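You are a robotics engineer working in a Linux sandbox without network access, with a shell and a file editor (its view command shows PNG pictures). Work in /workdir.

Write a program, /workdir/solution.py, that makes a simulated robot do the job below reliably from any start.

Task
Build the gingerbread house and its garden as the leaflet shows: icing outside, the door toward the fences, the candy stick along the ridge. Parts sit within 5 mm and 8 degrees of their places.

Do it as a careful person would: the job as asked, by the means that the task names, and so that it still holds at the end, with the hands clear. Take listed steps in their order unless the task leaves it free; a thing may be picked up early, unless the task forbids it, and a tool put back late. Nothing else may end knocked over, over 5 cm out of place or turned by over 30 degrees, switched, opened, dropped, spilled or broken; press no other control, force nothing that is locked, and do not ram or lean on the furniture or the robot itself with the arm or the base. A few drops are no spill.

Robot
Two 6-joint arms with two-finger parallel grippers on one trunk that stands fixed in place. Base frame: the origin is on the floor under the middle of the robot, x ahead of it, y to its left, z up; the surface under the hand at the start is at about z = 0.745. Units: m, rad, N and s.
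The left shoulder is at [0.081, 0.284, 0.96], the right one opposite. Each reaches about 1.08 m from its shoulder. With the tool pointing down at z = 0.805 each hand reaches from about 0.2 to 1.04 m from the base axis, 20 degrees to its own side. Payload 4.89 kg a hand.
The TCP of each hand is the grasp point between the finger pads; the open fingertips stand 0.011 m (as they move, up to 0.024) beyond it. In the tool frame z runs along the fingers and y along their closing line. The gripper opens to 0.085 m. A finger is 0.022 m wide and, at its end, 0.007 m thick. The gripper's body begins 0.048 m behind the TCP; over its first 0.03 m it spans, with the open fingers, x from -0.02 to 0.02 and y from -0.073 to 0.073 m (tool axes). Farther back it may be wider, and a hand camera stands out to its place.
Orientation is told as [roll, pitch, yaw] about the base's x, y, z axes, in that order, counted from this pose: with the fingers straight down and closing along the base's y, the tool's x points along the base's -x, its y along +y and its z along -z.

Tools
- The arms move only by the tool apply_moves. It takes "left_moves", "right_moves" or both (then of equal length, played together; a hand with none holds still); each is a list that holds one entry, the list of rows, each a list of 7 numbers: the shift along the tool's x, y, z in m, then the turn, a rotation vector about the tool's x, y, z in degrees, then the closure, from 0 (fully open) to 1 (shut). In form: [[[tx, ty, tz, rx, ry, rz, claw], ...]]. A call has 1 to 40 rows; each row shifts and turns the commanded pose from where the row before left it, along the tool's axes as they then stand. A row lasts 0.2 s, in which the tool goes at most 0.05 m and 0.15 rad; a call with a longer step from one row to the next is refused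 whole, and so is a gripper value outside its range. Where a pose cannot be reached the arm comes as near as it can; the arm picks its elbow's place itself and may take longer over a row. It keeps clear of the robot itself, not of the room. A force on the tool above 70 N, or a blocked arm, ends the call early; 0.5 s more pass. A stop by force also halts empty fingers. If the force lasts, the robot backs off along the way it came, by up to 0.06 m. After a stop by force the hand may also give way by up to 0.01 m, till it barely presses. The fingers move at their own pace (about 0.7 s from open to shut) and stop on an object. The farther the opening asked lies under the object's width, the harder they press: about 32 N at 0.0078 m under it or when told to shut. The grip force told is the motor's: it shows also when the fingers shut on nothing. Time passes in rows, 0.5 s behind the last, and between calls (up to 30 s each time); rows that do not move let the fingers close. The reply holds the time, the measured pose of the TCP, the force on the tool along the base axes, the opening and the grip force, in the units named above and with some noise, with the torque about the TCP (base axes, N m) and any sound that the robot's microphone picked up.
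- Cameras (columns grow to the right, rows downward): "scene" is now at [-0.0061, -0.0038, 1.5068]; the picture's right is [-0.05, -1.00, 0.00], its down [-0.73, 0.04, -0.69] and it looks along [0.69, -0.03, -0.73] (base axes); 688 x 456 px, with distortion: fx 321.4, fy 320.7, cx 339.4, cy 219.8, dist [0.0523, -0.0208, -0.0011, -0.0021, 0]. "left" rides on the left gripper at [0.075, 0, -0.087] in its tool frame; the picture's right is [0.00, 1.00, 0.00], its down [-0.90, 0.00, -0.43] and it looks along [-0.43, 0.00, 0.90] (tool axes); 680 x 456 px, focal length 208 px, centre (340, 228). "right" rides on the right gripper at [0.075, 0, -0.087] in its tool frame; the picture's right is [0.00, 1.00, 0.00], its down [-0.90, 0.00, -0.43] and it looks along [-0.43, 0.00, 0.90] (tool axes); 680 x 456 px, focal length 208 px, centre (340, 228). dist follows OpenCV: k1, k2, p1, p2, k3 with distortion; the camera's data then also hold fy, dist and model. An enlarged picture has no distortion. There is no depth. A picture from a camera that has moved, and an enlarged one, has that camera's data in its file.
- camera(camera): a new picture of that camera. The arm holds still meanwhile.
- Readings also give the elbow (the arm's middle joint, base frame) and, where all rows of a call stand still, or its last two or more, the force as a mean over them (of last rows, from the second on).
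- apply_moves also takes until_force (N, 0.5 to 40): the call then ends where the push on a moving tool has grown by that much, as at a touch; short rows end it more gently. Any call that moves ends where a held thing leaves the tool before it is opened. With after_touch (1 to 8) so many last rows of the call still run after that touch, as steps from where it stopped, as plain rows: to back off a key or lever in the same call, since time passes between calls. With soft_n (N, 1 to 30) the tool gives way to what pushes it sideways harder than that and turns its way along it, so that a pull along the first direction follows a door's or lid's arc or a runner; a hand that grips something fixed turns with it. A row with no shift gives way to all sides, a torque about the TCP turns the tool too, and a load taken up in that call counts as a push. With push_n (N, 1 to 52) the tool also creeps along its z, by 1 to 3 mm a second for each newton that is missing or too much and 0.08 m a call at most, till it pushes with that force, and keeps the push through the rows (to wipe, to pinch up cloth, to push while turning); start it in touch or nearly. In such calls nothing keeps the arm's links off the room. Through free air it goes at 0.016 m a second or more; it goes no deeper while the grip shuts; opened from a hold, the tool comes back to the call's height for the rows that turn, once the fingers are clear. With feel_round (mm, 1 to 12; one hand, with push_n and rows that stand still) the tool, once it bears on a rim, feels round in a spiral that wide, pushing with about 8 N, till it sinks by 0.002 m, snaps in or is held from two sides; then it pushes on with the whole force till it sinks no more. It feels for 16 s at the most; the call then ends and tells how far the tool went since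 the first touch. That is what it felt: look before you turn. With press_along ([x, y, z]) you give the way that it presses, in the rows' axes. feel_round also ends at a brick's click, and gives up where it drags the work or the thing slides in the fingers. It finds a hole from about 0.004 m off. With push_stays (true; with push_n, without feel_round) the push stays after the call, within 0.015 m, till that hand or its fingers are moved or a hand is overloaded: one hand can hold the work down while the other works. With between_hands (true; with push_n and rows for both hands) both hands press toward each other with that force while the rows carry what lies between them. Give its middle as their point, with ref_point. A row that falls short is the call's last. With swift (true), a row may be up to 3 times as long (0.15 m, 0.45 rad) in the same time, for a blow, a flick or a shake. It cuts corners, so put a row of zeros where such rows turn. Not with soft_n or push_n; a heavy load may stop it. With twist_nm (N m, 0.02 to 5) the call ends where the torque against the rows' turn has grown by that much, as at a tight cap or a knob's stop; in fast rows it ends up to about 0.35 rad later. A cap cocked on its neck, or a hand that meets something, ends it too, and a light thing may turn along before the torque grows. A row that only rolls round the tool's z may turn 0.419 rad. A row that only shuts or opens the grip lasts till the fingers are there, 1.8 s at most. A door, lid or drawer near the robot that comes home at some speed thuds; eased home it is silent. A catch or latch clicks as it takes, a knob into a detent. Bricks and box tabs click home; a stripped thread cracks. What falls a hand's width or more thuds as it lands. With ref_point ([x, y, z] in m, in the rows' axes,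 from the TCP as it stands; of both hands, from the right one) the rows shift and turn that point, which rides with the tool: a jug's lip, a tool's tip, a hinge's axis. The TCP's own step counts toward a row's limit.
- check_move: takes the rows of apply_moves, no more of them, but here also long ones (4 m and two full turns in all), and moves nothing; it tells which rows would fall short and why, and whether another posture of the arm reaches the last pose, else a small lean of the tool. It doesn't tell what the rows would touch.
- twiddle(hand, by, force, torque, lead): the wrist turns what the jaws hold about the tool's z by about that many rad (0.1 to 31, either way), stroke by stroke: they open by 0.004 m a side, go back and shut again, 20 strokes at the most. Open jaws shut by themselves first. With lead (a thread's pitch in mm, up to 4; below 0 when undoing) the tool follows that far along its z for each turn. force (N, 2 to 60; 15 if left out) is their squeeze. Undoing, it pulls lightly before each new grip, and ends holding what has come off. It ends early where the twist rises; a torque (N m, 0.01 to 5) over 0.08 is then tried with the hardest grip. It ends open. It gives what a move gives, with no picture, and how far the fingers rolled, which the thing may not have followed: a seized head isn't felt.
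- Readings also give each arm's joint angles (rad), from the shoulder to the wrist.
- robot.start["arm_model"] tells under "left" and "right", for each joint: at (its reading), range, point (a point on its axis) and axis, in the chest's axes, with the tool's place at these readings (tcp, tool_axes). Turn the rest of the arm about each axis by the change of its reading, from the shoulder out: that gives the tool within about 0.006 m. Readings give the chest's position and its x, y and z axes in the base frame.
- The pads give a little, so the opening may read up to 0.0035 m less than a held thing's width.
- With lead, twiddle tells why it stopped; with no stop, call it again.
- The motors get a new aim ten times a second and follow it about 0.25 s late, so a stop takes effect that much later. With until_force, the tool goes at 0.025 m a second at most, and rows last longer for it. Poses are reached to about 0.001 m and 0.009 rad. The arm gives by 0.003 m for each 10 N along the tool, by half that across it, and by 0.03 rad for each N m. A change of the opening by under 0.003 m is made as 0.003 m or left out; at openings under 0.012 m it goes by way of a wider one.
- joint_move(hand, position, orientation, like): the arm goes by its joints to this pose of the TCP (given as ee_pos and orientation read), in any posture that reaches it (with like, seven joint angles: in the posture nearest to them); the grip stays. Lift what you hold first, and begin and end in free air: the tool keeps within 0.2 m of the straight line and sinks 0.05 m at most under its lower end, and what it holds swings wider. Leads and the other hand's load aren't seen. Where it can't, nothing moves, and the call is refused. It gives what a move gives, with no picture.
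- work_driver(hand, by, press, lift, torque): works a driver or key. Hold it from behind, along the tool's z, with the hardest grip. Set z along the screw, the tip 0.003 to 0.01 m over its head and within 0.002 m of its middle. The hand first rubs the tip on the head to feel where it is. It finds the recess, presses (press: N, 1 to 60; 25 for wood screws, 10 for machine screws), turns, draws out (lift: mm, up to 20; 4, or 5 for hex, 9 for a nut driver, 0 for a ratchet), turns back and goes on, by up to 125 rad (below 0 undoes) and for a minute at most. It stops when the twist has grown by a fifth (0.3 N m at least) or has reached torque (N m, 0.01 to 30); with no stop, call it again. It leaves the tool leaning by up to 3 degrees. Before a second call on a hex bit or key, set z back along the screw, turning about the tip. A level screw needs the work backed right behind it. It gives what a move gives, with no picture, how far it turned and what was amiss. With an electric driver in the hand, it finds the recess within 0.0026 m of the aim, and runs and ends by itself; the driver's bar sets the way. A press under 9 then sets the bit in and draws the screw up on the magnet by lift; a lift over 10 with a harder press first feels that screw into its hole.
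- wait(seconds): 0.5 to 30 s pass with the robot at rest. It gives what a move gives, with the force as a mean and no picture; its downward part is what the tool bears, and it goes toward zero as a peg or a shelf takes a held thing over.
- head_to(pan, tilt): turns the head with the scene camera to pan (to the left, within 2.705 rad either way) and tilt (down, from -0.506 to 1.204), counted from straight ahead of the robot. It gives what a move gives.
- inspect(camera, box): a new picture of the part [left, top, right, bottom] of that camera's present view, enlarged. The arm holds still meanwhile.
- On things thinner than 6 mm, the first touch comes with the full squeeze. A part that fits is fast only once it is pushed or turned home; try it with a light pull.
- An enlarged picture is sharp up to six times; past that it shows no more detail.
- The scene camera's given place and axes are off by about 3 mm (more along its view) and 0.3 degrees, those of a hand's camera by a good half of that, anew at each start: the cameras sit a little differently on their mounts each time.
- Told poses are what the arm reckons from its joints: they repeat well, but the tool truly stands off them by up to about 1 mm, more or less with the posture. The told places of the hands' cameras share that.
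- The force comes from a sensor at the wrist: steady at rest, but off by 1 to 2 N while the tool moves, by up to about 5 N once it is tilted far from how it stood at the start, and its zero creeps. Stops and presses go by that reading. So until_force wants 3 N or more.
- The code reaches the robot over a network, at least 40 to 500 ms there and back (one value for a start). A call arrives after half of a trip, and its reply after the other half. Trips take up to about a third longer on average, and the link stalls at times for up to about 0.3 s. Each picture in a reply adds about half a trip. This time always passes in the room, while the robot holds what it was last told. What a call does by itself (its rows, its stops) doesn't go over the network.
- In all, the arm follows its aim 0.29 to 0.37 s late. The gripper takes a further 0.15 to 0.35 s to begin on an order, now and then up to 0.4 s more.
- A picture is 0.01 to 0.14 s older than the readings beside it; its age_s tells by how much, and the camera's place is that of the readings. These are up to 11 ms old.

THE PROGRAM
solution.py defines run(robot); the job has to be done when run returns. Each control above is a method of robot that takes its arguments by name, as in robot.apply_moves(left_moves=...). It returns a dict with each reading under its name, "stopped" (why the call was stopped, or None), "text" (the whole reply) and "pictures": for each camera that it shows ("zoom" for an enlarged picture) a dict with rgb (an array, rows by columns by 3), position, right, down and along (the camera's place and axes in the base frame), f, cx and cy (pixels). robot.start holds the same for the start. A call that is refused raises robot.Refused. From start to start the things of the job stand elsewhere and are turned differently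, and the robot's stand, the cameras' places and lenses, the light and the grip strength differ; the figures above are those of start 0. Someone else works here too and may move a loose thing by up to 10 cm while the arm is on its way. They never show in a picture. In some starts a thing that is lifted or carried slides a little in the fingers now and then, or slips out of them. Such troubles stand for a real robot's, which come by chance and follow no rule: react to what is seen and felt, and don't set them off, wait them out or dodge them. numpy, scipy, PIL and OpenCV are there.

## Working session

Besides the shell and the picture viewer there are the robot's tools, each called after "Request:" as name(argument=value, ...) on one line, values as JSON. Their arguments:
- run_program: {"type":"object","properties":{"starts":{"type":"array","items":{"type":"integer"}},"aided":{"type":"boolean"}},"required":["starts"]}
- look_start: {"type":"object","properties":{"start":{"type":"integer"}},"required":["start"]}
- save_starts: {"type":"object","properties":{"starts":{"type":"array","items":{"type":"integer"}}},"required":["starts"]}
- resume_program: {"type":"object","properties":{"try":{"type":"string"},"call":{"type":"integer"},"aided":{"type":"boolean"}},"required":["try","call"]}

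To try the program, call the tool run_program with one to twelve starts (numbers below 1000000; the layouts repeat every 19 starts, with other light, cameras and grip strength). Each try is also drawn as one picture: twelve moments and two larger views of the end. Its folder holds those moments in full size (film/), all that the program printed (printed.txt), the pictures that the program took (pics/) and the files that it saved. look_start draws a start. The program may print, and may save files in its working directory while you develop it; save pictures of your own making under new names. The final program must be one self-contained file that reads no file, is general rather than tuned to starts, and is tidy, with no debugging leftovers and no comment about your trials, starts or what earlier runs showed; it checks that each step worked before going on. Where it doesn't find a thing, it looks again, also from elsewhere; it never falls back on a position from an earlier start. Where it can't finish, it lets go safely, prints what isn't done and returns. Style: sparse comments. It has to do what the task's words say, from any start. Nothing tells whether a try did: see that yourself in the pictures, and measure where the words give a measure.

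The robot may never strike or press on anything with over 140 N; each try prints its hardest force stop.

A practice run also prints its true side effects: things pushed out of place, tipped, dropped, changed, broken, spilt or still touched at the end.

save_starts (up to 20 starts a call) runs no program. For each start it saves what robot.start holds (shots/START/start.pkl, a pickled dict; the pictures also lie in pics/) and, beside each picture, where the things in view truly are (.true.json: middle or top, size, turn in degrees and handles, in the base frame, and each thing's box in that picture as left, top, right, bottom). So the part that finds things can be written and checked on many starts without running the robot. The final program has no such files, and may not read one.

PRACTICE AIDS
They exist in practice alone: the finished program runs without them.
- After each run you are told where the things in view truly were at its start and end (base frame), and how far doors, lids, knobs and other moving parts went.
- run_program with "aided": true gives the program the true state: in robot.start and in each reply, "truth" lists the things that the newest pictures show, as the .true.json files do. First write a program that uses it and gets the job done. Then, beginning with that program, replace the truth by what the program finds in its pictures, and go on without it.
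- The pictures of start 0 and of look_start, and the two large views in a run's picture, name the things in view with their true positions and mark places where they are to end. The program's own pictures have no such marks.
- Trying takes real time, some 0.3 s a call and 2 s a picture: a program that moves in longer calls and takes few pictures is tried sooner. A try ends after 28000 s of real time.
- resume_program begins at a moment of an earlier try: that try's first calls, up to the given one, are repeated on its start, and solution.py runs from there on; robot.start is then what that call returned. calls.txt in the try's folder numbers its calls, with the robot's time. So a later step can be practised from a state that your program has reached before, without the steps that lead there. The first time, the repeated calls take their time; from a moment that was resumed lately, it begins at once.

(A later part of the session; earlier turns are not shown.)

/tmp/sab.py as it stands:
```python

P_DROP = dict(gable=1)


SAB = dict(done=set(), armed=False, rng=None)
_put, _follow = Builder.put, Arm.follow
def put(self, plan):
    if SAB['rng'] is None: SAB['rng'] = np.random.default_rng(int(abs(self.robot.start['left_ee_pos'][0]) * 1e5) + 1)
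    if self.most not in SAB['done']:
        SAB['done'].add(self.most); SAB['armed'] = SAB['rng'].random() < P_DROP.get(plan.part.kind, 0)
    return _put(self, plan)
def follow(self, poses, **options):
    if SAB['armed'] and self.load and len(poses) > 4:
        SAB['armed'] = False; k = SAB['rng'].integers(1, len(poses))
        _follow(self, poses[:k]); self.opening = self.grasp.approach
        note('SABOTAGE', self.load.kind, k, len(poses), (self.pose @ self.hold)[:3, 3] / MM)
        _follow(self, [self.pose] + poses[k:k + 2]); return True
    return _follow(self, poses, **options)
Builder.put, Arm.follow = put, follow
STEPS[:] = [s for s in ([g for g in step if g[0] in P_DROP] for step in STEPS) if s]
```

```bash
cd /workdir; cat dev/src/f_plan.py
```

```text
# ---------------------------------------------------------------- grasps and ways

FLIPS = (0, 180)


class Grasp:
    """A pinch at a contact in the part's frame (z up, y the closing line); the pads end a depth under it.

    The sizes are the part's width, then the openings to come with, to hold with and to let go with.
    Without an opening to hold with, the part is held lightly. Only a firm grasp serves for building.
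    """

    def __init__(self, contact, sizes, tilt, flip, depth=None, cost=0.0, firm=True):
        self.width, self.approach, self.squeeze, self.release = np.array(sizes) * MM
        self.contact, self.cost, self.firm = contact[:3, 3], cost, firm
        aside, beyond = 0.0, 10.0
        if depth is not None:
            lean = abs(tilt) * DEG
            aside = (11 - depth / np.sqrt(2)) * min(abs(tilt) / 45, 1)
            beyond = (depth - (11 - aside) * np.sin(lean)) / np.cos(lean)
        tip = at(-np.sign(tilt) * aside, 0, fingertip(self.width) / MM - beyond)
        self.tool = contact @ turn(Y, tilt * DEG) @ tip @ DOWN @ turn(Z, flip * DEG)


def face_grasps(kind):
    height = {"gable": 78, "side": 43, "tree": 56, "man": 55, "fence": 29}[kind]
    return [Grasp(at(x, 0, height), (7, 24, 0, release), tilt, flip, None, abs(x) / 10 + abs(tilt) / 15 + cost)
            for x in {"side": (0, -12, 12), "fence": (0, -10, 10)}.get(kind, (0,))
            for tilt in (0, -15, 15, -30, 30, -42, 42) for flip in FLIPS for release, cost in ((16, 0), (11, 1))]


def edge_grasps(kind):
    """Pinches across a plate that lies; leaning, they can also stand it up."""
    leaning, upright = (0, -30, 30, -45, 45, -55, 55), (0, -25, 25)
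    pinches = {
        "side": [(0, z, 0, 78, leaning) for z in (15, 27.5, 40)] + [(x, 27.5, 90, 55, upright) for x in (0, -16, 16)],
        "fence": [(0, 17, 0, 60, leaning), (0, 27, 0, 60, leaning)] + [(x, 18.5, 90, 37, upright) for x in (0, -15, 15)],
        "tree": [(0, 38, 0, 40, leaning), (0, 56, 0, 27.5, leaning), (0, 18, 0, 50, upright)],
        "man": [(0, 41, 0, 46, leaning), (0, 57.5, 0, 21, (45, 55)), (0, 9, 0, 28, upright)],
        "roof": [(0, z, 0, 73, leaning) for z in (0, -25, 25)],
        "gable": [(side * (out + 5.7) / np.sqrt(2), (out - 5.7) / np.sqrt(2), -45 * side, 7, (tilt,))
                  for side in (1, -1) for tilt, out in ((0, 84.8), (-30, 81.5), (35, 79.5), (45, 79.8), (55, 78.7))],
    }[kind]
    found = []
    for x, z, angle, width, tilts in pinches:
        for face in (1, -1):
            contact = plate_of(kind) @ at(x, 0, z) @ turn(Y, -angle * DEG) @ frame(np.c_[Z, face * X, face * Y])
            for room in {min(12, 85 - width), 7}:
                cost = np.hypot(x, z - 30 * (kind != "roof")) / 15 + (12 - room) / 5
                sizes = width, width + room, 5 * (kind == "gable"), width + room
                found += [Grasp(contact, sizes, tilt, flip, 2.4, cost, False) for tilt in tilts for flip in FLIPS]
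    return found


def lollipop_grasps(pose):
    head = at(0, 0, 46)
    if pose[2, 2] > 0.85:
        return [Grasp(head @ at(0, 0, 0, yaw), (21, 34, 15, 30), tilt, flip, 8, tilt / 20)
                for yaw in range(0, 360, 30) for tilt in (0, 20, 40) for flip in FLIPS]
    # On a lying lollipop, x runs along the stick toward its end.
    head = head @ turn(Z, np.arctan2(pose[2, 1], pose[2, 0])) @ turn(Y, np.pi / 2)
    firm = [Grasp(head, (21, approach, 15, 30), tilt, flip, depth, (34 - approach) / 6 + (8 - depth) / 2)
            for tilt in (-35, -45, -55) for flip in FLIPS for approach in (34, 28) for depth in (8, 6.5)]
    light = [Grasp(head @ turn(X, roll * DEG), (21, approach, 15, 28), tilt, flip, depth,
                   abs(roll) / 15 + (7 - depth) / 3 + (34 - approach) / 6, False)
             for roll, depth in ((0, 7), (0, 4.5), (9, 4), (-9, 4), (16, 2.5), (-16, 2.5))
             for tilt in ((0, -20, 20, 45) if depth > 4 else (0, -25, 25)) for flip in FLIPS for approach in (34, 27)]
    askew = [Grasp(head @ at(0, 0, 0, yaw), (24, 32, 18, 30), tilt, flip, 5, 3, False)
             for yaw in (-40, -20, 20, 40) for tilt in (0, -25, 25, -45, 45) for flip in FLIPS]
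    ends = [Grasp(head @ at(17, y, 0, 90), (58, 65, 53, 64), tilt, flip, depth, 4 + abs(y) / 6 + (5 - depth) / 3, False)
            for y, tilt in ((0, 0), (-6, 0), (6, 0), (0, -40), (0, 40)) for depth in (5, 2.5) for flip in FLIPS]
    return firm + light + askew + ends


def grasps(part):
    if part.kind == "lollipop":
        return lollipop_grasps(part.pose)
    if part.kind == "candy":
        ways = [(y, 0, 0) for y in range(-32, 33, 2)]
        ways += [(y, tilt, roll) for y in (0, -10, 10, -25, 25, -40, 40)
                 for tilt in (0, -15, 15, -30, 30) for roll in (0, -25, 25)]
        return [Grasp(turn(Y, roll * DEG) @ at(0, y, 0, 90), (12, approach, 9, 20), tilt, flip,
                      3 + abs(tilt) / 15 - abs(roll) / 15, abs(y) / 5 + (abs(tilt) + abs(roll) + 24 - approach) / 10)
                for y, tilt, roll in ways for approach in (24, 18) for flip in FLIPS]
    if part.kind == "roof":
        return edge_grasps("roof") + [
            Grasp(at(0, 0, 14, yaw), (15.3, 28, 11, 23), tilt, flip, 5.3, abs(tilt) / 10 + cost)
            for yaw, tilts, cost in ((90, (0,), 0), (0, (0, -15, 15, -30, 30, -45, 45), 1))
            for tilt in tilts for flip in FLIPS]
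    return face_grasps(part.kind) + edge_grasps(part.kind)


def squared(kind, hold, contact):
    """A part's pose in the tool once the pads have closed on it."""
    axis = hold[:3, 2 if kind in ("lollipop", "roof") else 1]
    flat = np.sign(axis[1]) * Y if abs(axis[1]) > 0.8 else unit(axis * (1, 0, 1)) if abs(axis[1]) < 0.45 else axis
    point = carry(hold, contact)
    return shift(point * (1, 0, 1)) @ turn(swing(axis, flat)) @ shift(-point) @ hold


def rise_over(part, grasp):
    """How far back from its grasp the hand is clear of the part."""
    lowest = carry(part.pose @ grasp.tool, gripper_shape(grasp.approach).corners)[:, 2].min()
    return float(np.clip(part.corners[:, 2].max() + 0.012 - lowest, 0.02, 0.06))


def cells(points):
    return tuple(np.clip(((points[:, :2] - GRID[0, 0]) / CELL).astype(int)[:, ::-1], 0, np.array(GRID.shape[:2]) - 1).T)


class Room:
    """What the arms have to keep clear of while one part is handled."""

    def __init__(self, world, part=None):
        self.world, self.parts = world, [other for other in world.parts if other is not part]
        self.points = self.points_of(self.parts)
        self.boxes = [(board.pose @ place, half) for board in world.boards.values() for place, half in board.shape.boxes]
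        self.leaflet = [(world.leaflet.pose @ place, half + 0.012) for place, half in world.leaflet.shape.boxes]
        self.top = self.points[:, 2].max(initial=FLOOR + 0.105)

    @staticmethod
    def points_of(parts):
        return np.vstack([np.zeros((0, 3))] + [carry(part.pose, part.shape.surface[0]) for part in parts])

    @cached_property
    def skyline(self):
        """The height of the highest thing within 2 cm of each cell of the grid."""
        heights = np.full(GRID.shape[:2], FLOOR + BOARD_TOP)
        np.maximum.at(heights, cells(self.points), self.points[:, 2])
        return cv2.dilate(heights, disc(0.04 / CELL))

    def covers(self, part):
        """Whether something lies on the part."""
        own = KDTree(self.points_of([part]))
        return any((own.query(self.points - height * Z, distance_upper_bound=1.2 * MM)[0] < 1).sum() > 12
                   for height in (0.006, 0.012, 0.02))

    def vacant(self, part, place):
        points = self.points_of([other for other in self.parts if not (place.final and other.goal)])
        return box_gap(points, [(place.pose @ shift(part.shape.middle), part.shape.half)]) > 1.5 * MM * (not place.final)

    def clearance(self, arm, T, opening, hold=None, load=None):
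        """The gap between the hand at T and the things, up to 15 mm."""
        hand = gripper_shape(opening)
        boxes = hand.boxes + ([(hold @ shift(load.shape.middle), load.shape.half)] if load else [])
        corners = carry(T, hand.corners)
        if load:
            corners = np.vstack([corners, carry(T @ hold, load.shape.surface[0][::10])])
        low, high = corners.min(0) - 0.015, corners.max(0) + 0.015
        near = self.points[((self.points > low) & (self.points < high)).all(1)]
        balls = arm.balls(T)
        gaps = [0.015, box_gap(carry(inv(T), near), boxes), box_gap(corners, self.leaflet),
                box_gap(balls[:, :3], self.leaflet) - 0.05, balls[:, 2].min() - 0.05 - TABLE - 0.015]
        if min(gaps) > 0 and balls[:, 2].min() < self.top + 0.065 and len(self.points):
            gaps.append(np.linalg.norm(self.points[::5, None] - balls[-16:, :3], axis=2).min() - 0.055)
        if min(gaps) > 0 and low[2] < FLOOR + 0.014:
            skin = carry(T, hand.surface[0])
            skin = np.vstack([skin, corners[:len(hand.corners)]])
            skin = skin[skin[:, 2] < FLOOR + 0.03]
            gaps += [box_gap(skin, self.boxes), skin[:, 2].min(initial=1) - TABLE]
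        return min(gaps)

    def aloft(self, arm, q, opening, hold=None, load=None, low=False):
        """The posture, raised till the hand and its load are over everything, or if low, over what is under them."""
        hand = gripper_shape(opening)
        points = np.vstack([hand.corners, hand.surface[0][::30], carry(hold, load.shape.surface[0][::10])]
                           if load else [hand.corners])
        points = carry(arm.pose_of(q), points)
        lack = ((self.skyline[cells(points)] if low else self.top) + 0.022 - points[:, 2]).max()
        return arm.drawn_in(q + np.r_[0, 0, max(lack, 0), 0, 0, 0])

    def free(self, arm, poses, *carried):
        return all(arm.spare(T) > -0.004 and self.clearance(arm, T, *carried) > 0.5 * MM for T in poses)

    def route(self, arm, start, end, opening, hold=None, load=None):
        """Rows from one pose to another: up, across and down; a load is kept low. None if there is no way."""
        def column(q, top):
            rises = np.linspace(0, top[2] - q[2], int((top[2] - q[2]) / 0.02) + 2)
            return [arm.drawn_in(q + np.r_[0, 0, rise, 0, 0, 0], 0) for rise in rises]

        a, b, carried = arm.posture(start), arm.posture(end), (opening, hold, load)
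        for low, inward in ((True, 0), (False, 0), (False, 0.08), (False, 0.2))[not load:]:
            count = int(max(np.linalg.norm(b[:3] - a[:3]) / 0.025, np.linalg.norm(b[3:] - a[3:]) / 0.12)) + 2 if low else 7
            across = np.array([self.aloft(arm, a + (b - a) * t - np.r_[inward * np.sin(np.pi * t), [0] * 5], *carried, low)
                               for t in np.linspace(0, 1, count)])
            if low:
                heights = maximum_filter1d(across[:, 2], 3)
                across[:, 2] = np.minimum(np.maximum.accumulate(heights), np.maximum.accumulate(heights[::-1])[::-1])
            across = [arm.drawn_in(q) for q in across]
            down = column(b, across[-1])[::-1]
            if not self.free(arm, arm.sweep(down)[::-1], *carried):
                return None
            if self.free(arm, arm.sweep(across), *carried):
                return arm.sweep(column(a, across[0]) + across + down) + [end]
        return None

    def reaches(self, arm, T, opening, distance):
        """Whether the empty hand can come to a pose from its home, and leave it."""
        out = backed(T, distance)
        return self.free(arm, line(out, T, 0.015), opening) and self.route(arm, arm.home, out, opening)


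class Place:
    """A pose for a part on a board: in a slot of some depth, or laid down. It is final if the leaflet shows it."""

    def __init__(self, board, local, slot, final=False):
        self.board, self.local, self.final = board, local, final
        self.depth = BOARD_TOP - min(local[2, 3], 0) if slot else 0.0
        self.hover = self.depth + 0.006 if slot else 0.014
        self.foot = carry(inv(local), local[:3, 3] * (1, 1, 0))

    @property
    def pose(self):
        return self.board.pose @ self.local


def final_places(world, part, goals):
    return [Place(world.boards["base"], T, kind not in ("roof", "candy"), True)
            for kind, mark, place in goals if (kind, mark) == (part.kind, part.mark) for T in likenesses(kind, place)]


def rests(world, part, awkward):
    """Places where a part can wait to be taken anew; from the awkward ones it cannot go straight to the house."""
    kind, boards = part.kind, world.boards
    slots = [(boards[name], T @ at(0, 0, 0, yaw), OUTLINES[other][0][0]) for name in ("rack", "tray")
             for other, T in SLOTS[name] if other in OUTLINES for yaw in FLIPS]
    if kind == "lollipop" and not awkward:
        roll = np.arctan2(part.pose[2, 1], part.pose[2, 0])
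        lying = [turn(Y, tilt * DEG) @ turn(Z, np.pi - roll) @ shift(0, 0, -HEAD_AT) for tilt in (96, 106)]
        spots = [("rack", x, y) for x in (-70, 0, 70) for y in (-62.5, 2.5, 67.5)]
        spots += [("tray", x, y) for x in (-60, 20) for y in (-20, 50)]
        return [Place(boards[name], at(x, y, 10.5, yaw) @ at(-4, 0) @ T, False)
                for name, x, y in spots for yaw in (55, 90, 125, 235, 270, 305) for T in lying]
    if kind == "candy" and not awkward:
        return [Place(boards["tray"], T, False) for T in likenesses(kind, at(103, 45, 14))]
    if kind == "roof" and not awkward:
        return [Place(boards["tray"], at(x, y, 0, yaw + flip), False) for flip in FLIPS
                for x, y, yaw in ((-77, 45, 0), (28, 45, 0), (-30, -20, 90), (-30, 70, 90))]
    if kind == "roof":
        return [Place(board, T @ at(0, 3.5, 65) @ turn(X, np.pi / 2) @ at(0, 0, 0, flip), True)
                for board, T, half in slots if half > 37 for flip in FLIPS]
    if kind in OUTLINES and not awkward:
        return [Place(board, T, True) for board, T, half in slots if half >= OUTLINES[kind][0][0]]
    spots = [("base", x, y, 13.5) for x in (-60, 0, 60) for y in (-40, 35)]
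    spots += [("tray", x, y, 3.5) for x in (-60, 15) for y in (-10, 60)]
    return [Place(boards[name], at(x, y, z, yaw) @ turn(X, face * np.pi / 2) @ shift(-part.shape.middle), False)
            for name, x, y, z in spots for yaw in range(0, 360, 45) for face in (1, -1) if kind in OUTLINES]


class Plan:
    def __init__(self, arm, part, grasp, place, cost):
        self.arm, self.part, self.grasp, self.place, self.cost = arm, part, grasp, place, cost


def first(options):
    return next(filter(None, options), None)


def cheapest(plans):
    return min(filter(None, plans), key=lambda plan: plan.cost, default=None)


def crowding(gap_size):
    return np.inf if gap_size < 0.7 * MM else 3 * max(1 - gap_size / (5 * MM), 0) ** 2


class Planner:
    """Chooses arms, grasps and places.

    Its mishaps are poses of the tool at which a step has failed. Only when bold does it draw a part from under another.
    """

    def __init__(self, world, arms, eye):
        self.world, self.arms, self.eye = world, arms, eye
        self.mishaps, self.cleared, self.bold = [], [], False

    def strain(self, arm, T, rise):
        """The cost of a pose for its lean and for want of reach; infinite where it cannot be taken."""
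        lean = np.arccos(np.clip(-T[2, 2], -1, 1))
        spare = min(arm.spare(T), arm.spare(raised(T, rise))) if lean < 66 * DEG else -1
        if spare < 0:
            return np.inf
        failed = sum(np.less(gap(T, mishap), (0.07, 0.17)).all() for mishap in self.mishaps)
        return (lean / (35 * DEG)) ** 2 + 2 * max(1 - spare / 0.02, 0) + 5 * failed

    def blindness(self, room, plan):
        """The cost of a plan for hiding a lollipop's foot, over its hole, from the head and from the hand."""
        pose = raised(plan.place.pose, plan.place.hover)
        T, foot = pose @ plan.grasp.tool, carry(pose, np.array([[0, 0, -0.001]]))
        bodies = [*room.parts, Body(plan.part.shape, pose), Body(gripper_shape(0.02, False), T)]
        return 1.5 * hidden(self.eye, foot, bodies, plan.arm.balls(T))[0] + 2.5 * hidden(carry(T, LENS), foot, bodies)[0]

    def takes(self, room, part, firm):
        """The arms and grasps with which a part can be taken, and their costs."""
        found = []
        for grasp in grasps(part) if self.bold or not room.covers(part) else ():
            T = part.pose @ grasp.tool
            for arm in self.arms if grasp.firm or not firm else ():
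                cost = grasp.cost + self.strain(arm, T, rise_over(part, grasp))
                if cost < np.inf:
                    found.append((arm, grasp, cost + crowding(room.clearance(arm, T, grasp.approach))))
        return [take for take in found if take[2] < np.inf]

    def move(self, room, part, takes, places):
        """The cheapest of the takes together with one of the places, with free routes."""
        plans = []
        drafts = [Plan(arm, part, grasp, place, cost + self.strain(arm, place.pose @ grasp.tool, place.hover))
                  for place in places if takes and room.vacant(part, place)
                  for arm, grasp, cost in takes if grasp.firm or not place.final]
        for plan in sorted(drafts, key=lambda plan: plan.cost):
            if plan.cost == np.inf or len(plans) >= 8 and plan.cost > sorted(p.cost for p in plans)[3]:
                break
            plan.cost += crowding(room.clearance(plan.arm, plan.place.pose @ plan.grasp.tool, plan.grasp.release))
            if plan.cost < np.inf:
                if part.kind == "lollipop" and plan.place.depth:
                    plan.cost += self.blindness(room, plan)
                plans.append(plan)
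        for plan in sorted(plans, key=lambda plan: plan.cost)[:12]:
            arm, grasp = plan.arm, plan.grasp
            pick, put = part.pose @ grasp.tool, plan.place.pose @ grasp.tool
            if (room.route(arm, pick, raised(put, plan.place.hover), grasp.width, inv(grasp.tool), part)
                    and room.reaches(arm, put, grasp.release, 0.03)
                    and (arm.load and grasp is arm.grasp or room.reaches(arm, pick, grasp.approach, 0.03))):
                return plan
        return None

    def way(self, room, part, places, moves, takes=None):
        """The first move of a cheap way to one of the places in so many moves."""
        takes = takes or self.takes(room, part, moves == 1 and all(place.final for place in places))
        if moves == 1 or not takes:
            return self.move(room, part, takes, places)
        ranked, plans, start, tries = [], [], part.pose, 0
        some = sorted(takes, key=lambda take: take[2])[::len(takes) // 60 + 1]
        for rest in rests(self.world, part, moves == 3):
            ease = min(cost + self.strain(arm, rest.pose @ grasp.tool, rest.hover) for arm, grasp, cost in some)
            ranked.append((ease + 3 * gap(rest.pose, start)[0], rest))
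        for ease, rest in sorted(ranked, key=lambda entry: entry[0]):
            if ease == np.inf or len(plans) >= 11 - 3 * moves or tries >= 16:
                break
            plan = self.move(room, part, takes, [rest])
            if plan:
                part.pose, tries = rest.pose, tries + 1
                second = self.way(room, part, places, moves - 1)
                part.pose = start
                if second:
                    plan.cost += second.cost + 2
                    plans.append(plan)
        return cheapest(plans)

    def onward(self, parts, goals, most=3):
        """The next move for one of the parts: toward its goal if that is open, else off the base."""
        best = None
        for moves in range(1, most + 1):
            for part in parts:
                held = [(arm, arm.grasp, 0.0) for arm in self.arms if arm.load is part]
                places = final_places(self.world, part, goals)
                if places or moves == 1:
                    room = Room(self.world, part)
                    best = cheapest([best, self.way(room, part, places or rests(self.world, part, False), moves, held)])
            if best and best.cost < 10 * moves:
                break
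        return best

    def clearing(self, part, goals):
        """A move that takes a neighbour out of the way of a part that cannot be moved."""
        world, chosen = self.world, None
        spots = [part.middle] + [place.pose[:3, 3] for place in final_places(world, part, goals)]

        def distance(pose):
            return np.linalg.norm(spots - pose[:3, 3], axis=1).min()

        near = [other for other in world.parts if other is not part and distance(other.pose) < 0.16
                and not (other.goal and other.kind in ICED) and other not in self.cleared]
        for other in sorted(near, key=lambda other: distance(other.pose))[:4]:
            far = [rest for rest in rests(world, other, False) if distance(rest.pose) > distance(other.pose) + 0.03]
            far.sort(key=lambda rest: -distance(rest.pose))
            early = final_places(world, other, world.unfilled()) if other.kind in OUTLINES and not other.goal else []
            room, start = Room(world, other), other.pose
            takes = self.takes(room, other, False)
            plan = first(self.move(room, other, takes, places) for places in (far[:len(far) // 3], far, early))
            if plan:
                other.pose = plan.place.pose
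                helps = self.onward([part], goals, 2)
                other.pose = start
                chosen = plan if helps else chosen or distance(start) < 0.11 and plan
                if helps:
                    break
        if chosen:
            self.cleared.append(chosen.part)
        return chosen

    def choose(self):
        """The best move toward the step that is due. Parts that lie astray on the base come first."""
        world, goals = self.world, self.world.open_goals()
        due = [[part for part in world.parts if not part.goal and (part.kind, part.mark) == sort]
               for sort in dict.fromkeys(goal[:2] for goal in goals)]
        self.bold = False
        plan = (first(self.onward(parts, goals) for parts in (world.strays(), *due))
                or first(self.clearing(part, goals) for part in chain(*due)))
        self.bold = not plan
        return plan or self.onward([part for part in chain(*due) if Room(world, part).covers(part)], goals)
```

```bash
cd /workdir; cat dev/src/g_build.py
```

```text
# ---------------------------------------------------------------- the work

PECKS = [(0, 0), (0, 0), (1, 0), (-1, 0), (0, 0.8), (0, -0.8), (1.8, 0.4), (-1.8, -0.4), (1, -0.9), (-1, 0.9),
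         (1, 1), (-1, -1), (2.6, 0), (-2.6, 0), (0, 1.7), (0, -1.7)]
PATIENCE = 11


class Builder:
    def __init__(self, robot):
        self.robot, self.world, self.planner = robot, World(), None
        self.patience, self.most = PATIENCE, 0
        self.arms = [Arm(robot, "left"), Arm(robot, "right")]
        self.cameras = {arm: Camera(robot, arm.name, robot.start["pictures"][arm.name], self.arms) for arm in self.arms}
        for arm in self.arms:
            arm.opening = 0.024
            arm.follow(arm.sweep([arm.posture(arm.pose), arm.posture(arm.home)]))
        robot.head_to(pan=0.0, tilt=0.85)
        self.scene = Camera(robot, "scene", robot.camera(camera="scene")["pictures"]["scene"], self.arms)

    @property
    def base(self):
        return self.world.boards["base"]

    def travel(self, arm, T, stop=None, alone=False, **options):
        """Takes a hand to a pose, or stops over it: "low" over what is under it, or "high" over everything."""
        if not alone:
            self.park([other for other in self.arms if other is not arm])
        room = Room(self.world, arm.load)
        carried = round(max(arm.width if arm.load else 0, arm.opening), 3), arm.hold, arm.load
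        if stop:
            T = arm.pose_of(room.aloft(arm, arm.posture(T), *carried, stop == "low"))
        poses = room.route(arm, arm.pose, T, *carried)
        if poses is None:
            raise Mishap("there is no free way for the arm")
        stopped = arm.follow(poses, **options)
        self.check_grip(arm)
        if stopped:
            raise Mishap("the arm was stopped on its way")

    def check_grip(self, arm, trouble=Trouble):
        if arm.load:
            part, arm.load.pose = arm.load, arm.pose @ arm.hold
            if not arm.holds():
                self.world.forget(part)
                arm.release()
                raise trouble(f"a {part.kind} slipped out of the fingers")

    def park(self, arms):
        for arm in arms:
            if arm.load:
                with suppress(Mishap):
                    self.travel(arm, frame(arm.pose[:3, :3], (0.64, 0.42 * arm.side, 0.85)), "high", alone=True)
            elif gap(arm.pose, arm.home)[0] > 0.02:
                self.travel(arm, arm.home, alone=True)

    def look_over(self, arm, points, height, spin=0):
        """A view of the points from about over them, as near as the arm gets."""
        q = np.r_[points.mean(0)[:2], height + HAND, 0, np.pi / 2, spin * DEG]
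        q[:2] -= 0.06 * arm.pose_of(q)[:2, 0]
        self.travel(arm, arm.pose_of(arm.drawn_in(q, 0.01)))
        return self.cameras[arm].look(points)

    def nearest_arm(self, point):
        return min(self.arms, key=lambda arm: np.linalg.norm(arm.shoulder - point) + bool(arm.load))

    def overview(self):
        whole = np.vstack([around((0.72, y), 0.3, TABLE, 1.0) for y in (-0.38, 0.32)])
        tiles = [around((0.68, y), 0.22, TABLE, TABLE + 0.08) for y in (0.34, -0.04, -0.42)]
        return [self.scene.look(points) for points in (whole, *tiles)]

    def calibrate(self):
        """Finds the boards, and how the cameras truly sit, from views with the wrists turned."""
        if self.world.leaflet:
            self.park(self.arms)
        world, scene = World(), self.scene
        for camera in (scene, *self.cameras.values()):
            camera.pose = np.eye(4)
        views = self.overview()
        world.find_boards(views, SLOTS)
        self.world, views, boards = world, views[1:], list(world.boards.values())

        def adopt(true):
            change = level(true) @ inv(self.base.pose)
            scene.pose = inv(views[0].told) @ change @ views[0].told @ scene.pose
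            for body in (*boards, *views[:3], *world.parts, world.leaflet):
                body.pose = change @ body.pose
            for board in boards:
                board.pose, board.error = level(board.pose), slack((1.5, 1.5, 0), (0, 0, 0.4))

        adopt(self.base.pose)
        scene.balance(views, self.base)
        refine(views, boards, cameras=[scene])
        world.find_parts(views)
        for arm in self.arms:
            own = [self.look_over(arm, self.base.corners, *pose) for pose in ((0.93, -100), (1.02, 0), (0.93, 100))]
            self.cameras[arm].balance(own, self.base)
            fits = [locate([view], Body(self.base.shape, self.base.pose, slack((5, 5, 2), (0.2, 0.2, 0.6))))
                    for view in own]
            note('calib', [(fmt(f.pose), round(f.score, 2)) for f in fits])  # DEV
            if min(fit.score for fit in fits) < 0.6:
                raise Trouble("a hand's camera did not find the base")
            if arm is self.arms[0]:
                adopt(self.base.pose @ to_pose(np.mean([to_twist(inv(self.base.pose) @ fit.pose) for fit in fits], 0)))
            views += own
            refine(views, [self.base], world.others(self.base), [scene, *self.cameras.values()],
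                   widths=(5, 3, 2, 1.3, 0.8))
            note('calib', fmt(self.base.pose), round(self.base.score, 2), fmt(scene.pose), fmt(self.cameras[arm].pose))  # DEV
            if self.base.score < 0.88:
                raise Trouble("the cameras do not agree on the base")
        world.parts, self.planner = [], Planner(world, self.arms, scene.whole.pose[:3, 3])

    def watch(self, points, arm=None):
        """Views of the points by the head, if a hand is at work, and by the parked hands."""
        cameras = [self.scene] * bool(arm) + [self.cameras[other] for other in self.arms if other is not arm]
        views = [camera.look(points) for camera in cameras]
        for view in views:
            view.error = slack(1, 0.1)
        return views

    def survey(self):
        """Looks over the table with the arms aside."""
        self.park(self.arms)
        world, held = self.world, [arm.load for arm in self.arms]
        whole, *tiles = self.overview()
        sides = self.watch(np.vstack([self.base.corners, around(self.base.middle, 0.05, TABLE, TABLE + 0.12)]))
        lost = [name for name, board in world.boards.items() if not world.track(tiles, board, 2, sides * (name == "base"))]
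        world.find_boards([whole, *tiles], lost)
        world.review(tiles + sides, held)
        world.find_parts(tiles + sides)
        show('survey', tiles + sides, world.others())  # DEV
        note('SURVEY missing', {k: world.missing(k) for k in COUNTS if world.missing(k)}, 'placed', sum(bool(p.goal) for p in world.parts))  # DEV

    def search(self, kind):
        """Measures the loose parts of a kind, and looks for missing ones with the hands' cameras."""
        world = self.world
        spots = [np.array([x, y, TABLE]) for y in (0.14, 0.38, -0.1, -0.36) for x in (0.56, 0.8)]
        spots += [carry(self.base.pose, np.array([x, y, 0])) for x in (-0.09, 0.09) for y in (-0.05, 0.12)]
        if kind in world.last_seen:
            last = world.last_seen[kind][:3, 3]
            spots = sorted([last, *spots], key=lambda spot: np.linalg.norm(spot - last))
        while True:
            for part in list(world.parts):
                if part.kind == kind and not part.goal and not part.studied and (part.plain or not part.board):
                    self.study(part)
            if world.missing(kind) <= 0 or not spots:
                return
            area = around(spots.pop(0), 0.17, TABLE, TABLE)
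            world.find_parts([self.look_over(self.nearest_arm(area.mean(0)), area, 0.97)])

    def study(self, part):
        """Measures a loose part, or reads a wall's icing, from close by."""
        world, arm, found = self.world, self.nearest_arm(part.middle), copy(part)
        area = np.vstack([part.corners, around(part.middle, 0.045, TABLE, TABLE)])
        self.park(self.arms)
        standing = part.kind in OUTLINES and abs(part.pose[2, 1]) < 0.5
        views = [self.scene.look(area)] + [self.look_over(arm, area + step * part.pose[:3, 1] * standing, 0.89, spin)
                                           for step, spin in ((-0.06, -70), (0.06, 70))]
        part.expect(2.5, 6).fit(views, world.others(part))
        if part.score < 0.7 and not part.board:
            world.rethink(part, views)
        note('study', part.kind, part.middle / MM, part.pose[:3, 2], round(part.score, 2), round(part.match, 2), part.count, part.spread / slack(1, 1))  # DEV
        show('study_' + part.kind, views, [part], world.others())  # DEV
        part.studied = True
        if not (part.seen and part.score > 0.55):
            world.parts.remove(part)
            world.dismissed.append(found)
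        world.sort_out(views)

    def measure(self, arm, points, board):
        """Views of the points by the hand and by those who watch, with their board, or the nearest, refitted."""
        centre, world = points.mean(0), self.world
        own = [self.cameras[arm].look(np.vstack([points, around(centre, 0.09, TABLE, TABLE)]))]
        own[0].error = slack(0.02, 0.003)
        watching = self.watch(np.vstack([points, around(centre, 0.06, TABLE, TABLE + 0.016)]), arm)
        near = board or min(world.boards.values(), key=lambda other: np.linalg.norm(other.middle - centre))
        if np.linalg.norm(near.middle - centre) < 0.22 and not world.track(own, near, 1.2, watching) and board:
            show('lost', own + watching, [board], world.others())  # DEV
            raise Trouble("a board is not where it was")
        return own + watching

    def recheck(self, arm, part):
        """Refits a part that is about to be taken."""
        world, views = self.world, self.measure(arm, part.corners, part.board)
        (part.fit_slot if part.board else part.expect(1, 1.5).fit)(views, world.others(part))
        note('fetch', part.kind, fmt(part.pose), round(part.score, 2), round(part.match, 2), part.count)  # DEV
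        show('fetch_' + part.kind, views, [part] + [part.board] * bool(part.board), world.others())  # DEV
        if not part.seen:
            world.forget(part)
            raise Trouble(f"a {part.kind} is not where it was")

    def fetch(self, plan):
        arm, part, grasp = plan.arm, plan.part, plan.grasp
        arm.opening, rise = grasp.approach, rise_over(part, grasp)
        self.travel(arm, backed(part.pose @ grasp.tool, rise), "high")
        self.recheck(arm, part)
        self.travel(arm, backed(part.pose @ grasp.tool, rise), until_force=6)
        self.recheck(arm, part)
        T, tips = part.pose @ grasp.tool, fingertip(grasp.width) * Z
        if Room(self.world, part).clearance(arm, T, grasp.approach) < 0.3 * MM:
            raise Mishap("there is no room for the fingers")
        up = way_out(T)
        arm.turn_to(backed(T, rise), 0.015)
        stopped = (arm.lower(backed(T, 0.007), tips, 0.005, up, until_force=5)
                   or arm.lower(T, tips, 0.0015, up, until_force=4))
        blocked = stopped and (arm.pose - T)[:3, 3] @ up > (0.002 if grasp.firm else 0.0013)
        if not blocked:
            arm.pinch(grasp)
        if blocked or not (arm.holds() and abs(arm.width - grasp.width) < 0.0036):
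            part.studied = False
            arm.grip(grasp.approach)
            arm.rise(rise, 0.008, up)
            raise Mishap("the fingers met something" if blocked else "the grip missed")
        arm.load, arm.grasp, arm.hold = part, grasp, squared(part.kind, inv(arm.pose) @ part.pose, grasp.contact)
        part.board = part.goal = None
        note('hold', fmt(inv(arm.pose) @ part.pose @ grasp.tool))  # DEV
        stopped = arm.rise(0.016)
        self.check_grip(arm, Mishap)
        if stopped:
            raise Mishap("the part did not come up")

    def sight(self, arm, place, unhidden=False):
        """Measures the held part against the place's board; tells whether it sits in the hand as it did.

        A large slide is only believed where nothing hides the part.
        """
        part, world, contact = arm.load, self.world, carry(arm.hold, arm.grasp.contact)
        part.pose = arm.pose @ arm.hold
        views = self.measure(arm, np.vstack([part.corners, carry(place.pose, part.shape.corners)]), place.board)
        give = 0.3 if part.kind in OUTLINES and arm.grasp.firm else 1.5
        part.pivot = inv(arm.hold) @ shift(contact)
        errors = [slack((mm, 0.4, mm), (give, deg, give)) for mm, deg in ((0.7, 0.7), (2.5, 3), (6, 12))]
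        if not part.refit(views, world.others(part), errors) and unhidden:
            swung = [copy(part) for _ in range(17)]
            for k, trial in enumerate(swung, 1):
                trial.pose = arm.pose @ shift(contact) @ turn(Y, 20 * k * DEG) @ shift(-contact) @ arm.hold
                trial.error = errors[-1]
            best = max(swung, key=lambda trial: trial.fit(views, world.others(part)))
            if best.seen:
                vars(part).update(vars(best))
        hold = inv(arm.pose) @ part.pose
        slide = np.linalg.norm(carry(hold - arm.hold, part.shape.corners)[:, ::2], axis=1).max()
        note('sight', part.kind, fmt(inv(arm.hold) @ hold), round(part.score, 2), round(part.match, 2), 'SLID' * bool(slide > 0.0022), 'high' * unhidden)  # DEV
        show('sight_' + part.kind, views, [part, place.board], world.others(part))  # DEV
        if unhidden and not part.seen and part.match < 0.6:
            self.set_down(arm)
            raise Mishap("the part is not in the hand as it was")
        if part.seen and (unhidden or slide < 0.0022):
            arm.hold = hold
        return part.seen and slide < 0.0022

    def hover(self, arm, place, stop):
        """Brings the held part over a place, measuring it on the way and there; tells whether it sat still."""
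        self.travel(arm, raised(place.pose @ inv(arm.hold), place.hover), stop)
        if not self.sight(arm, place, stop == "high") and stop == "low":
            return False
        self.travel(arm, raised(place.pose @ inv(arm.hold), place.hover), until_force=6)
        return self.sight(arm, place)

    def seat(self, arm, pose, drops):
        """The tool's pose that has the held part at a pose, or as little over it as the fingers need."""
        room = Room(self.world, arm.load)
        for drop in drops:
            T = raised(pose, drop) @ inv(arm.hold)
            if arm.spare(T) > -0.003 and room.clearance(arm, T, arm.grasp.release) > 0.2 * MM:
                return T
        raise Mishap("there is no room for the fingers")

    def insert(self, arm, place):
        """Sets the held part into its slot, trying beside it where it lands on the rim."""
        def height():
            return (arm.pose @ arm.hold)[2, 3] - place.pose[2, 3]

        drops = np.arange(0, place.depth - 0.004, 0.0015)
        for x, y in PECKS:
            self.seat(arm, place.pose, drops)
            T, foot = place.pose @ at(x, y) @ inv(arm.hold), carry(arm.hold, place.foot)
            arm.turn_to(raised(T, place.hover))
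            stopped = arm.lower(raised(T, place.depth + 0.0025), foot, 0.004, until_force=4)
            note('over', (x, y), fmt(inv(place.pose) @ arm.pose @ arm.hold))  # DEV
            free = arm.force[2]
            stopped = stopped or arm.lower(raised(T, place.depth - 0.004), foot, 0.0013, until_force=3)
            self.check_grip(arm)
            steady = not (stopped or arm.force[2] > free + 0.7) or self.sight(arm, place)
            if steady and height() < place.depth - 0.0022:
                depth = arm.pose[2, 3] - self.seat(arm, place.pose, drops)[2, 3]
                arm.lower(raised(arm.pose, -depth - 0.0005), foot, 0.0016, until_force=5)
                note('down', fmt(inv(place.pose) @ arm.pose @ arm.hold))  # DEV
                return
            arm.rise(place.hover - height())
            if not steady:
                self.hover(arm, place, "high")
        raise Mishap("the part did not go into its slot")

    def lay(self, arm, place):
        T, middle = self.seat(arm, place.pose, np.arange(0, 0.005, 0.001)), carry(arm.hold, arm.load.shape.middle)
        arm.turn_to(raised(T, place.hover))
        if not arm.lower(raised(T, 0.007), middle, 0.004, until_force=4):
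            arm.lower(raised(T, 0.002 if arm.load.kind == "candy" else -0.001), middle, 0.0013, until_force=3)
        note('laid', fmt(inv(place.pose) @ arm.pose @ arm.hold))  # DEV
        self.check_grip(arm)
        if arm.pose[2, 3] > T[2, 3] + 0.004:
            raise Mishap("the part met something")

    def put(self, plan):
        arm, part, place, world = plan.arm, plan.part, plan.place, self.world
        if not self.hover(arm, place, "low"):
            self.hover(arm, place, "high")
        if place.depth:
            self.insert(arm, place)
        else:
            self.lay(arm, place)
        part.pose, part.studied = place.pose, False
        arm.release()
        arm.rise(rise_over(part, arm.grasp), 0.008, way_out(arm.pose))
        views = self.measure(arm, part.corners, place.board)
        seen = part.refit(views, world.others(part), [part.expect(*error).error for error in ((0.8, 1), (3, 5))])
        note('placed', part.kind, fmt(inv(place.pose) @ part.pose), round(part.score, 2), round(part.match, 2))  # DEV
        show('placed_' + part.kind, views, [part, place.board], world.others())  # DEV
        if not seen:
            world.forget(part)
            raise Mishap(f"a {part.kind} did not stay where it was put")
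        world.sort_out(views)
        if part.sits_at(place.pose):
            part.board, part.studied = place.board if place.depth or place.final else None, not part.plain

    def set_down(self, arm):
        """Lets go of a part, however it is held, at the most open spot of the trays."""
        part, world = arm.load, self.world
        spots = np.mgrid[-0.07:0.08:0.035, -0.07:0.08:0.035, 0.004:0.005].reshape(3, -1).T
        spots = np.vstack([carry(world.boards[name].pose, spots) for name in ("rack", "tray")])
        gaps = np.linalg.norm(spots[:, None] - Room(world, part).points[::20], axis=2).min(1, initial=0.1)
        corners = np.vstack([gripper_shape(round(arm.width, 3)).corners, carry(arm.hold, part.shape.corners)])

        def low_point():
            return carry(arm.pose, corners)[:, 2].min()

        for spot in spots[np.argsort(-gaps)]:
            T = shift(spot - np.r_[arm.pose[:2, 3], low_point()]) @ arm.pose
            with suppress(Mishap):
                self.travel(arm, raised(T, 0.04), until_force=4)
                break
        with suppress(Mishap):
            arm.go(raised(arm.pose, FLOOR - low_point()), 0.003, until_force=3)
        part.pose = arm.pose @ arm.hold
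        world.forget(part)
        arm.release()
        arm.rise(0.06, 0.008, way_out(arm.pose))

    def next_plan(self):
        world, planner = self.world, self.planner
        for arm in [arm for arm in self.arms if arm.load]:
            arm.load.pose, arm.grasp = arm.pose @ arm.hold, copy(arm.grasp)
            arm.grasp.tool = inv(arm.hold)
            plan = planner.onward([arm.load], world.open_goals())
            if plan:
                return plan
            self.set_down(arm)
        for kind in dict.fromkeys([*(part.kind for part in world.strays()), *world.last_seen,
                                   *(goal[0] for goal in world.open_goals())]):
            self.search(kind)
        pickle.dump(dump_world(world), open('w%03d.pkl' % Recorder.n, 'wb'))  # DEV
        return planner.choose()

    def carry_out(self, plan):
        note('PLAN', plan.part.kind, plan.arm.name, round(plan.cost, 1), fmt(plan.grasp.tool), plan.grasp.approach.round(3), plan.grasp.release.round(3), 'to', 'FINAL' if plan.place.final else 'rest', fmt(plan.place.local), 'lean', [round(np.arccos(min(1, -(T @ plan.grasp.tool)[2, 2])) / DEG) for T in (plan.part.pose, plan.place.pose)])  # DEV
        for step, pose in [(self.fetch, plan.part.pose), (self.put, plan.place.pose)][bool(plan.arm.load):]:
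            try:
                step(plan)
            except Mishap:
                self.planner.mishaps.append(pose @ plan.grasp.tool)
                raise

    def advance(self):
        """Looks over the table, then builds on; tells whether it had found everything in its place."""
        for arm in self.arms:
            self.check_grip(arm)
        if not self.planner:
            self.calibrate()
        self.survey()
        if not self.world.open_goals():
            return True
        while self.patience > 0:
            plan = self.next_plan()
            if not self.world.open_goals():
                break
            if not plan:
                self.patience -= 3
                raise Trouble("no part was found that can be moved on")
            self.patience -= 0.5
            self.carry_out(plan)
            placed = sum(bool(part.goal) for part in self.world.parts)
            if placed > self.most:
                self.patience, self.most = PATIENCE, placed
        return False

    def build(self):
        while self.patience > 0:
            self.patience -= 1
            try:
                if self.advance():
                    return
            except (Trouble, self.robot.Refused) as trouble:
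                note('TROUBLE', trouble)  # DEV
                print(f"Looking again: {trouble}.")
        with suppress(Trouble, self.robot.Refused):
            for arm in [arm for arm in self.arms if arm.load]:
                self.set_down(arm)
            self.park(self.arms)
        print("Not done:", ", ".join(goal[0] for goal in self.world.unfilled()) or "the last look at the whole")


def run(robot):
    robot = Recorder(robot)  # DEV
    Builder(robot).build()
```

```bash
cd /workdir; for r in runs/0*; do n=$(grep -c '^hold' $r/log.txt 2>/dev/null); s=$(grep -c -i 'sabot\|DROP' $r/log.txt 2>/dev/null); echo "$r holds=$n sab=$s $(grep -h 'TROUBLE\|SLID' $r/log.txt 2>/dev/null | sed 's/\[.*\]//; s/TROUBLE //; s/out of the fingers//; s/is not where it was/moved/' | cut -c1-40 | head -6 | tr '\n' ';')"; done | cut -c1-230; cat dev/sab.py
```

```text
runs/002_start0 holds= sab= 
runs/003_start0 holds= sab= 
runs/004_start0 holds= sab= 
runs/005_start0 holds= sab= 
runs/006_start0 holds= sab= 
runs/007_start0 holds=0 sab=0 
runs/008_start0 holds=0 sab=0 
runs/009_start1 holds=0 sab=0 
runs/009_start21 holds=0 sab=0 
runs/010_start0 holds=0 sab=0 
runs/010_start1 holds=0 sab=0 
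runs/010_start10 holds=0 sab=0 
runs/010_start11 holds=0 sab=0 
runs/010_start2 holds=0 sab=0 
runs/010_start3 holds=0 sab=0 
runs/010_start4 holds=0 sab=0 
runs/010_start5 holds=0 sab=0 
runs/010_start6 holds=0 sab=0 
runs/010_start7 holds=0 sab=0 
runs/010_start8 holds=0 sab=0 
runs/010_start9 holds=0 sab=0 
runs/011_start5 holds=9 sab=0 a board moved;
runs/012_start5 holds= sab= 
runs/013_start5 holds=0 sab=0 
runs/014_start0 holds=0 sab=0 a gable moved;a gable moved;a gable moved;a gable moved;a gable moved;a gable moved;
runs/014_start1 holds=0 sab=0 a gable moved;a gable moved;a gable moved;a gable moved;a gable moved;a gable moved;
runs/014_start5 holds=0 sab=0 a gable moved;a gable moved;a gable moved;a gable moved;a gable moved;a gable moved;
runs/015_start0 holds=1 sab=0 the part is not in the hand as it was;the part is not in the hand as it was;the part is not in the hand as it was;the part is not in the hand as it was;the part is not in the hand as it was;the part i
runs/015_start1 holds=1 sab=0 the arm was stopped on its way;no gable was found that can be moved to ;no gable was found that can be moved to ;no gable was found that can be moved to ;no gable was found that can be moved to ;no ga
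runs/015_start3 holds=1 sab=0 the part is not in the hand as it was;the part is not in the hand as it was;the part is not in the hand as it was;the part is not in the hand as it was;the part is not in the hand as it was;the part i
runs/015_start5 holds=1 sab=0 a gable did not stay where it was put;a gable moved;a gable moved;a gable moved;a gable moved;a gable moved;
runs/016_start0 holds=0 sab=0 
runs/016_start1 holds=0 sab=0 
runs/017_start0 holds=4 sab=0 sight side  0.38 0.9 SLID;the part is not in the hand as it was;sight side  0.4 0.9 SLID;the part is not in the hand as it was;sight side  0.43 1.0 SLID;the part is not in the hand as it was;
runs/017_start3 holds=3 sab=0 the part is not in the hand as it was;sight side  0.43 0.78 SLID;the part is not in the hand as it was;sight side  0.31 0.71 SLID;the part is not in the hand as it was;the part is not in the hand as i
runs/017_start4 holds=3 sab=0 sight gable  0.61 0.92 SLID;the part is not in the hand as it was;the part is not in the hand as it was;the part is not in the hand as it was;the part is not in the hand as it was;
runs/017_start5 holds=2 sab=0 the part is not in the hand as it was;sight gable  0.73 0.0 SLID;sight gable  0.79 0.0 SLID;sight gable  0.62 0.0 SLID;the part is not in the hand as it was;the part is not in the hand as it was;
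runs/018_start1 holds=0 sab=0 
runs/018_start3 holds=0 sab=0 
runs/018_start4 holds=0 sab=0 
runs/019_start1 holds=0 sab=0 
runs/019_start3 holds=0 sab=0 
runs/019_start5 holds=0 sab=0 
runs/019_start6 holds=0 sab=0 
runs/020_start1 holds=0 sab=0 
runs/020_start5 holds=0 sab=0 
runs/021_start0 holds=15 sab=0 a roof moved;sight lollipop  0.61 0.94 SLID;sight lollipop  0.58 0.87 SLID;a lollipop did not stay where it was put;sight lollipop  0.52 0.82 SLID;sight lollipop  0.55 0.89 SLID;
runs/021_start3 holds=11 sab=0 sight side  0.65 0.9 SLID;sight lollipop  0.53 0.81 SLID;the part is not in the hand as it was;sight lollipop  0.43 0.81 SLID;the part is not in the hand as it was;the part is not in the hand as it w
runs/021_start4 holds=17 sab=0 a roof slipped ;sight roof  0.56 0.79 SLID;
runs/021_start5 holds=11 sab=0 sight lollipop  0.38 0.82 SLID;the part is not in the hand as it was;the part is not in the hand as it was;sight lollipop  0.43 0.81 SLID;the part is not in the hand as it was;the part is not in the 
runs/022_start1 holds=13 sab=0 sight gable  0.85 0.93 SLID;sight gable  0.87 0.91 SLID;a roof moved;sight tree  0.66 0.67 SLID;sight tree  0.64 0.52 SLID;a lollipop slipped ;
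runs/022_start10 holds=16 sab=0 sight side  0.59 0.9 SLID;a roof slipped ;sight roof  0.6 0.69 SLID;sight roof  0.63 0.68 SLID;sight lollipop  0.73 0.81 SLID;sight lollipop  0.76 0.81 SLID;
runs/022_start6 holds=4 sab=0 sight gable  0.85 0.92 SLID;sight gable  0.85 0.91 SLID;sight side  0.67 0.84 SLID;sight side  0.71 0.94 SLID;sight side  0.55 0.87 SLID;sight side  0.48 0.89 SLID;
runs/022_start7 holds=13 sab=0 sight roof  0.58 0.67 SLID;sight roof  0.57 0.7 SLID;sight tree  0.58 0.5 SLID;a lollipop slipped ;no lollipop was found that can be moved ;no lollipop was found that can be moved ;
runs/022_start8 holds=15 sab=0 sight gable  0.7 0.92 SLID;sight side  0.78 0.89 SLID;sight side  0.63 0.8 SLID;sight roof  0.47 0.89 SLID;sight roof  0.49 0.78 SLID;sight roof  0.6 0.7 SLID;
runs/022_start9 holds=9 sab=0 sight gable  0.62 0.85 SLID;sight roof  0.44 0.71 SLID;sight roof  0.46 0.81 SLID;sight roof  0.56 0.59 SLID;sight roof  0.6 0.57 SLID;the part is not in the hand as it was;
runs/023_start12 holds=10 sab=10 
runs/023_start15 holds=9 sab=9 a tree moved;
runs/024_start6 holds=13 sab=0 sight gable  0.84 0.9 SLID ;sight gable  0.81 0.9 SLID high;sight roof  0.51 0.86 SLID ;sight roof  0.49 0.85 SLID high;sight tree  0.73 0.79 SLID ;sight tree  0.63 0.68 SLID ;
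runs/024_start9 holds=15 sab=0 sight roof  0.49 0.83 SLID ;sight roof  0.48 0.73 SLID high;there is no room for the fingers;sight fence  0.73 0.78 SLID ;sight fence  0.69 0.9 SLID high;
runs/025_start13 holds=2 sab=1 a gable slipped ;
runs/025_start14 holds=2 sab=1 a gable slipped ;
runs/025_start16 holds=2 sab=1 a gable slipped ;
runs/025_start17 holds=6 sab=1 sight gable  0.81 0.92 SLID ;sight gable  0.79 0.91 SLID high;sight side  0.52 0.91 SLID ;sight side  0.56 0.88 SLID ;sight side  0.59 0.95 SLID ;sight side  0.63 0.84 SLID ;
runs/026_start13 holds=2 sab=1 a gable slipped ;no part was found that can be moved on;no part was found that can be moved on;no part was found that can be moved on;
runs/026_start14 holds=3 sab=1 a gable slipped ;a gable did not stay where it was put;a gable moved;there is no free way for the arm;no part was found that can be moved on;a gable moved;
runs/026_start16 holds=13 sab=3 a gable slipped ;sight gable  0.48 0.9 SLID ;sight gable  0.47 0.89 SLID high;sight gable  0.86 0.9 SLID ;a side slipped ;sight side  0.66 0.97 SLID ;
runs/026_start17 holds=18 sab=2 sight gable  0.82 0.9 SLID ;sight gable  0.78 0.92 SLID high;sight side  0.57 0.92 SLID ;sight side  0.66 0.9 SLID ;sight side  0.65 0.96 SLID ;sight side  0.67 0.86 SLID high;
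runs/027_start101 holds=11 sab=1 the grip missed;a gable slipped ;the fingers met something;the fingers met something;sight gable  0.85 0.9 SLID ;sight gable  0.83 0.91 SLID high;
runs/027_start102 holds=4 sab=2 a gable slipped ;a gable slipped ;no part was found that can be moved on;no part was found that can be moved on;no part was found that can be moved on;
runs/027_start103 holds=73 sab=1 a gable slipped ;a gable slipped ;sight lollipop  0.7 0.85 SLID ;the grip missed;
runs/027_start104 holds=5 sab=2 a gable slipped ;no part was found that can be moved on;a gable slipped ;sight gable  0.76 0.96 SLID ;sight gable  0.68 0.96 SLID high;sight gable  0.75 0.96 SLID ;
runs/028_start105 holds=13 sab=0 a roof slipped ;dev time cap;
runs/028_start106 holds=12 sab=0 sight gable  0.69 0.88 SLID ;sight tree  0.59 0.81 SLID ;sight tree  0.65 0.85 SLID ;sight tree  0.63 0.83 SLID high;dev time cap;
runs/028_start107 holds=13 sab=0 a lollipop moved;dev time cap;
runs/028_start108 holds=11 sab=0 a roof moved;there is no room for the fingers;dev time cap;
runs/028_start109 holds=12 sab=0 sight lollipop  0.69 0.77 SLID ;dev time cap;
runs/028_start110 holds=13 sab=0 sight lollipop  0.75 0.77 SLID ;sight lollipop  0.8 0.8 SLID high;sight lollipop  0.81 0.74 SLID ;dev time cap;


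SAB = dict(done=set(), armed=False, rng=None)
_put, _follow = Builder.put, Arm.follow
def put(self, plan):
    if SAB['rng'] is None: SAB['rng'] = np.random.default_rng(int(abs(self.robot.start['left_ee_pos'][0]) * 1e5) + 1)
    if self.most not in SAB['done']:
        SAB['done'].add(self.most); SAB['armed'] = SAB['rng'].random() < P_DROP.get(plan.part.kind, 0)
    return _put(self, plan)
def follow(self, poses, **options):
    if SAB['armed'] and self.load and len(poses) > 4:
        SAB['armed'] = False; k = SAB['rng'].integers(1, len(poses))
        _follow(self, poses[:k]); self.opening = self.grasp.approach
        note('SABOTAGE', self.load.kind, k, len(poses), (self.pose @ self.hold)[:3, 3] / MM)
        _follow(self, [self.pose] + poses[k:k + 2]); return True
    return _follow(self, poses, **options)
Builder.put, Arm.follow = put, follow
STEPS[:] = [s for s in ([g for g in step if g[0] in P_DROP] for step in STEPS) if s]
```

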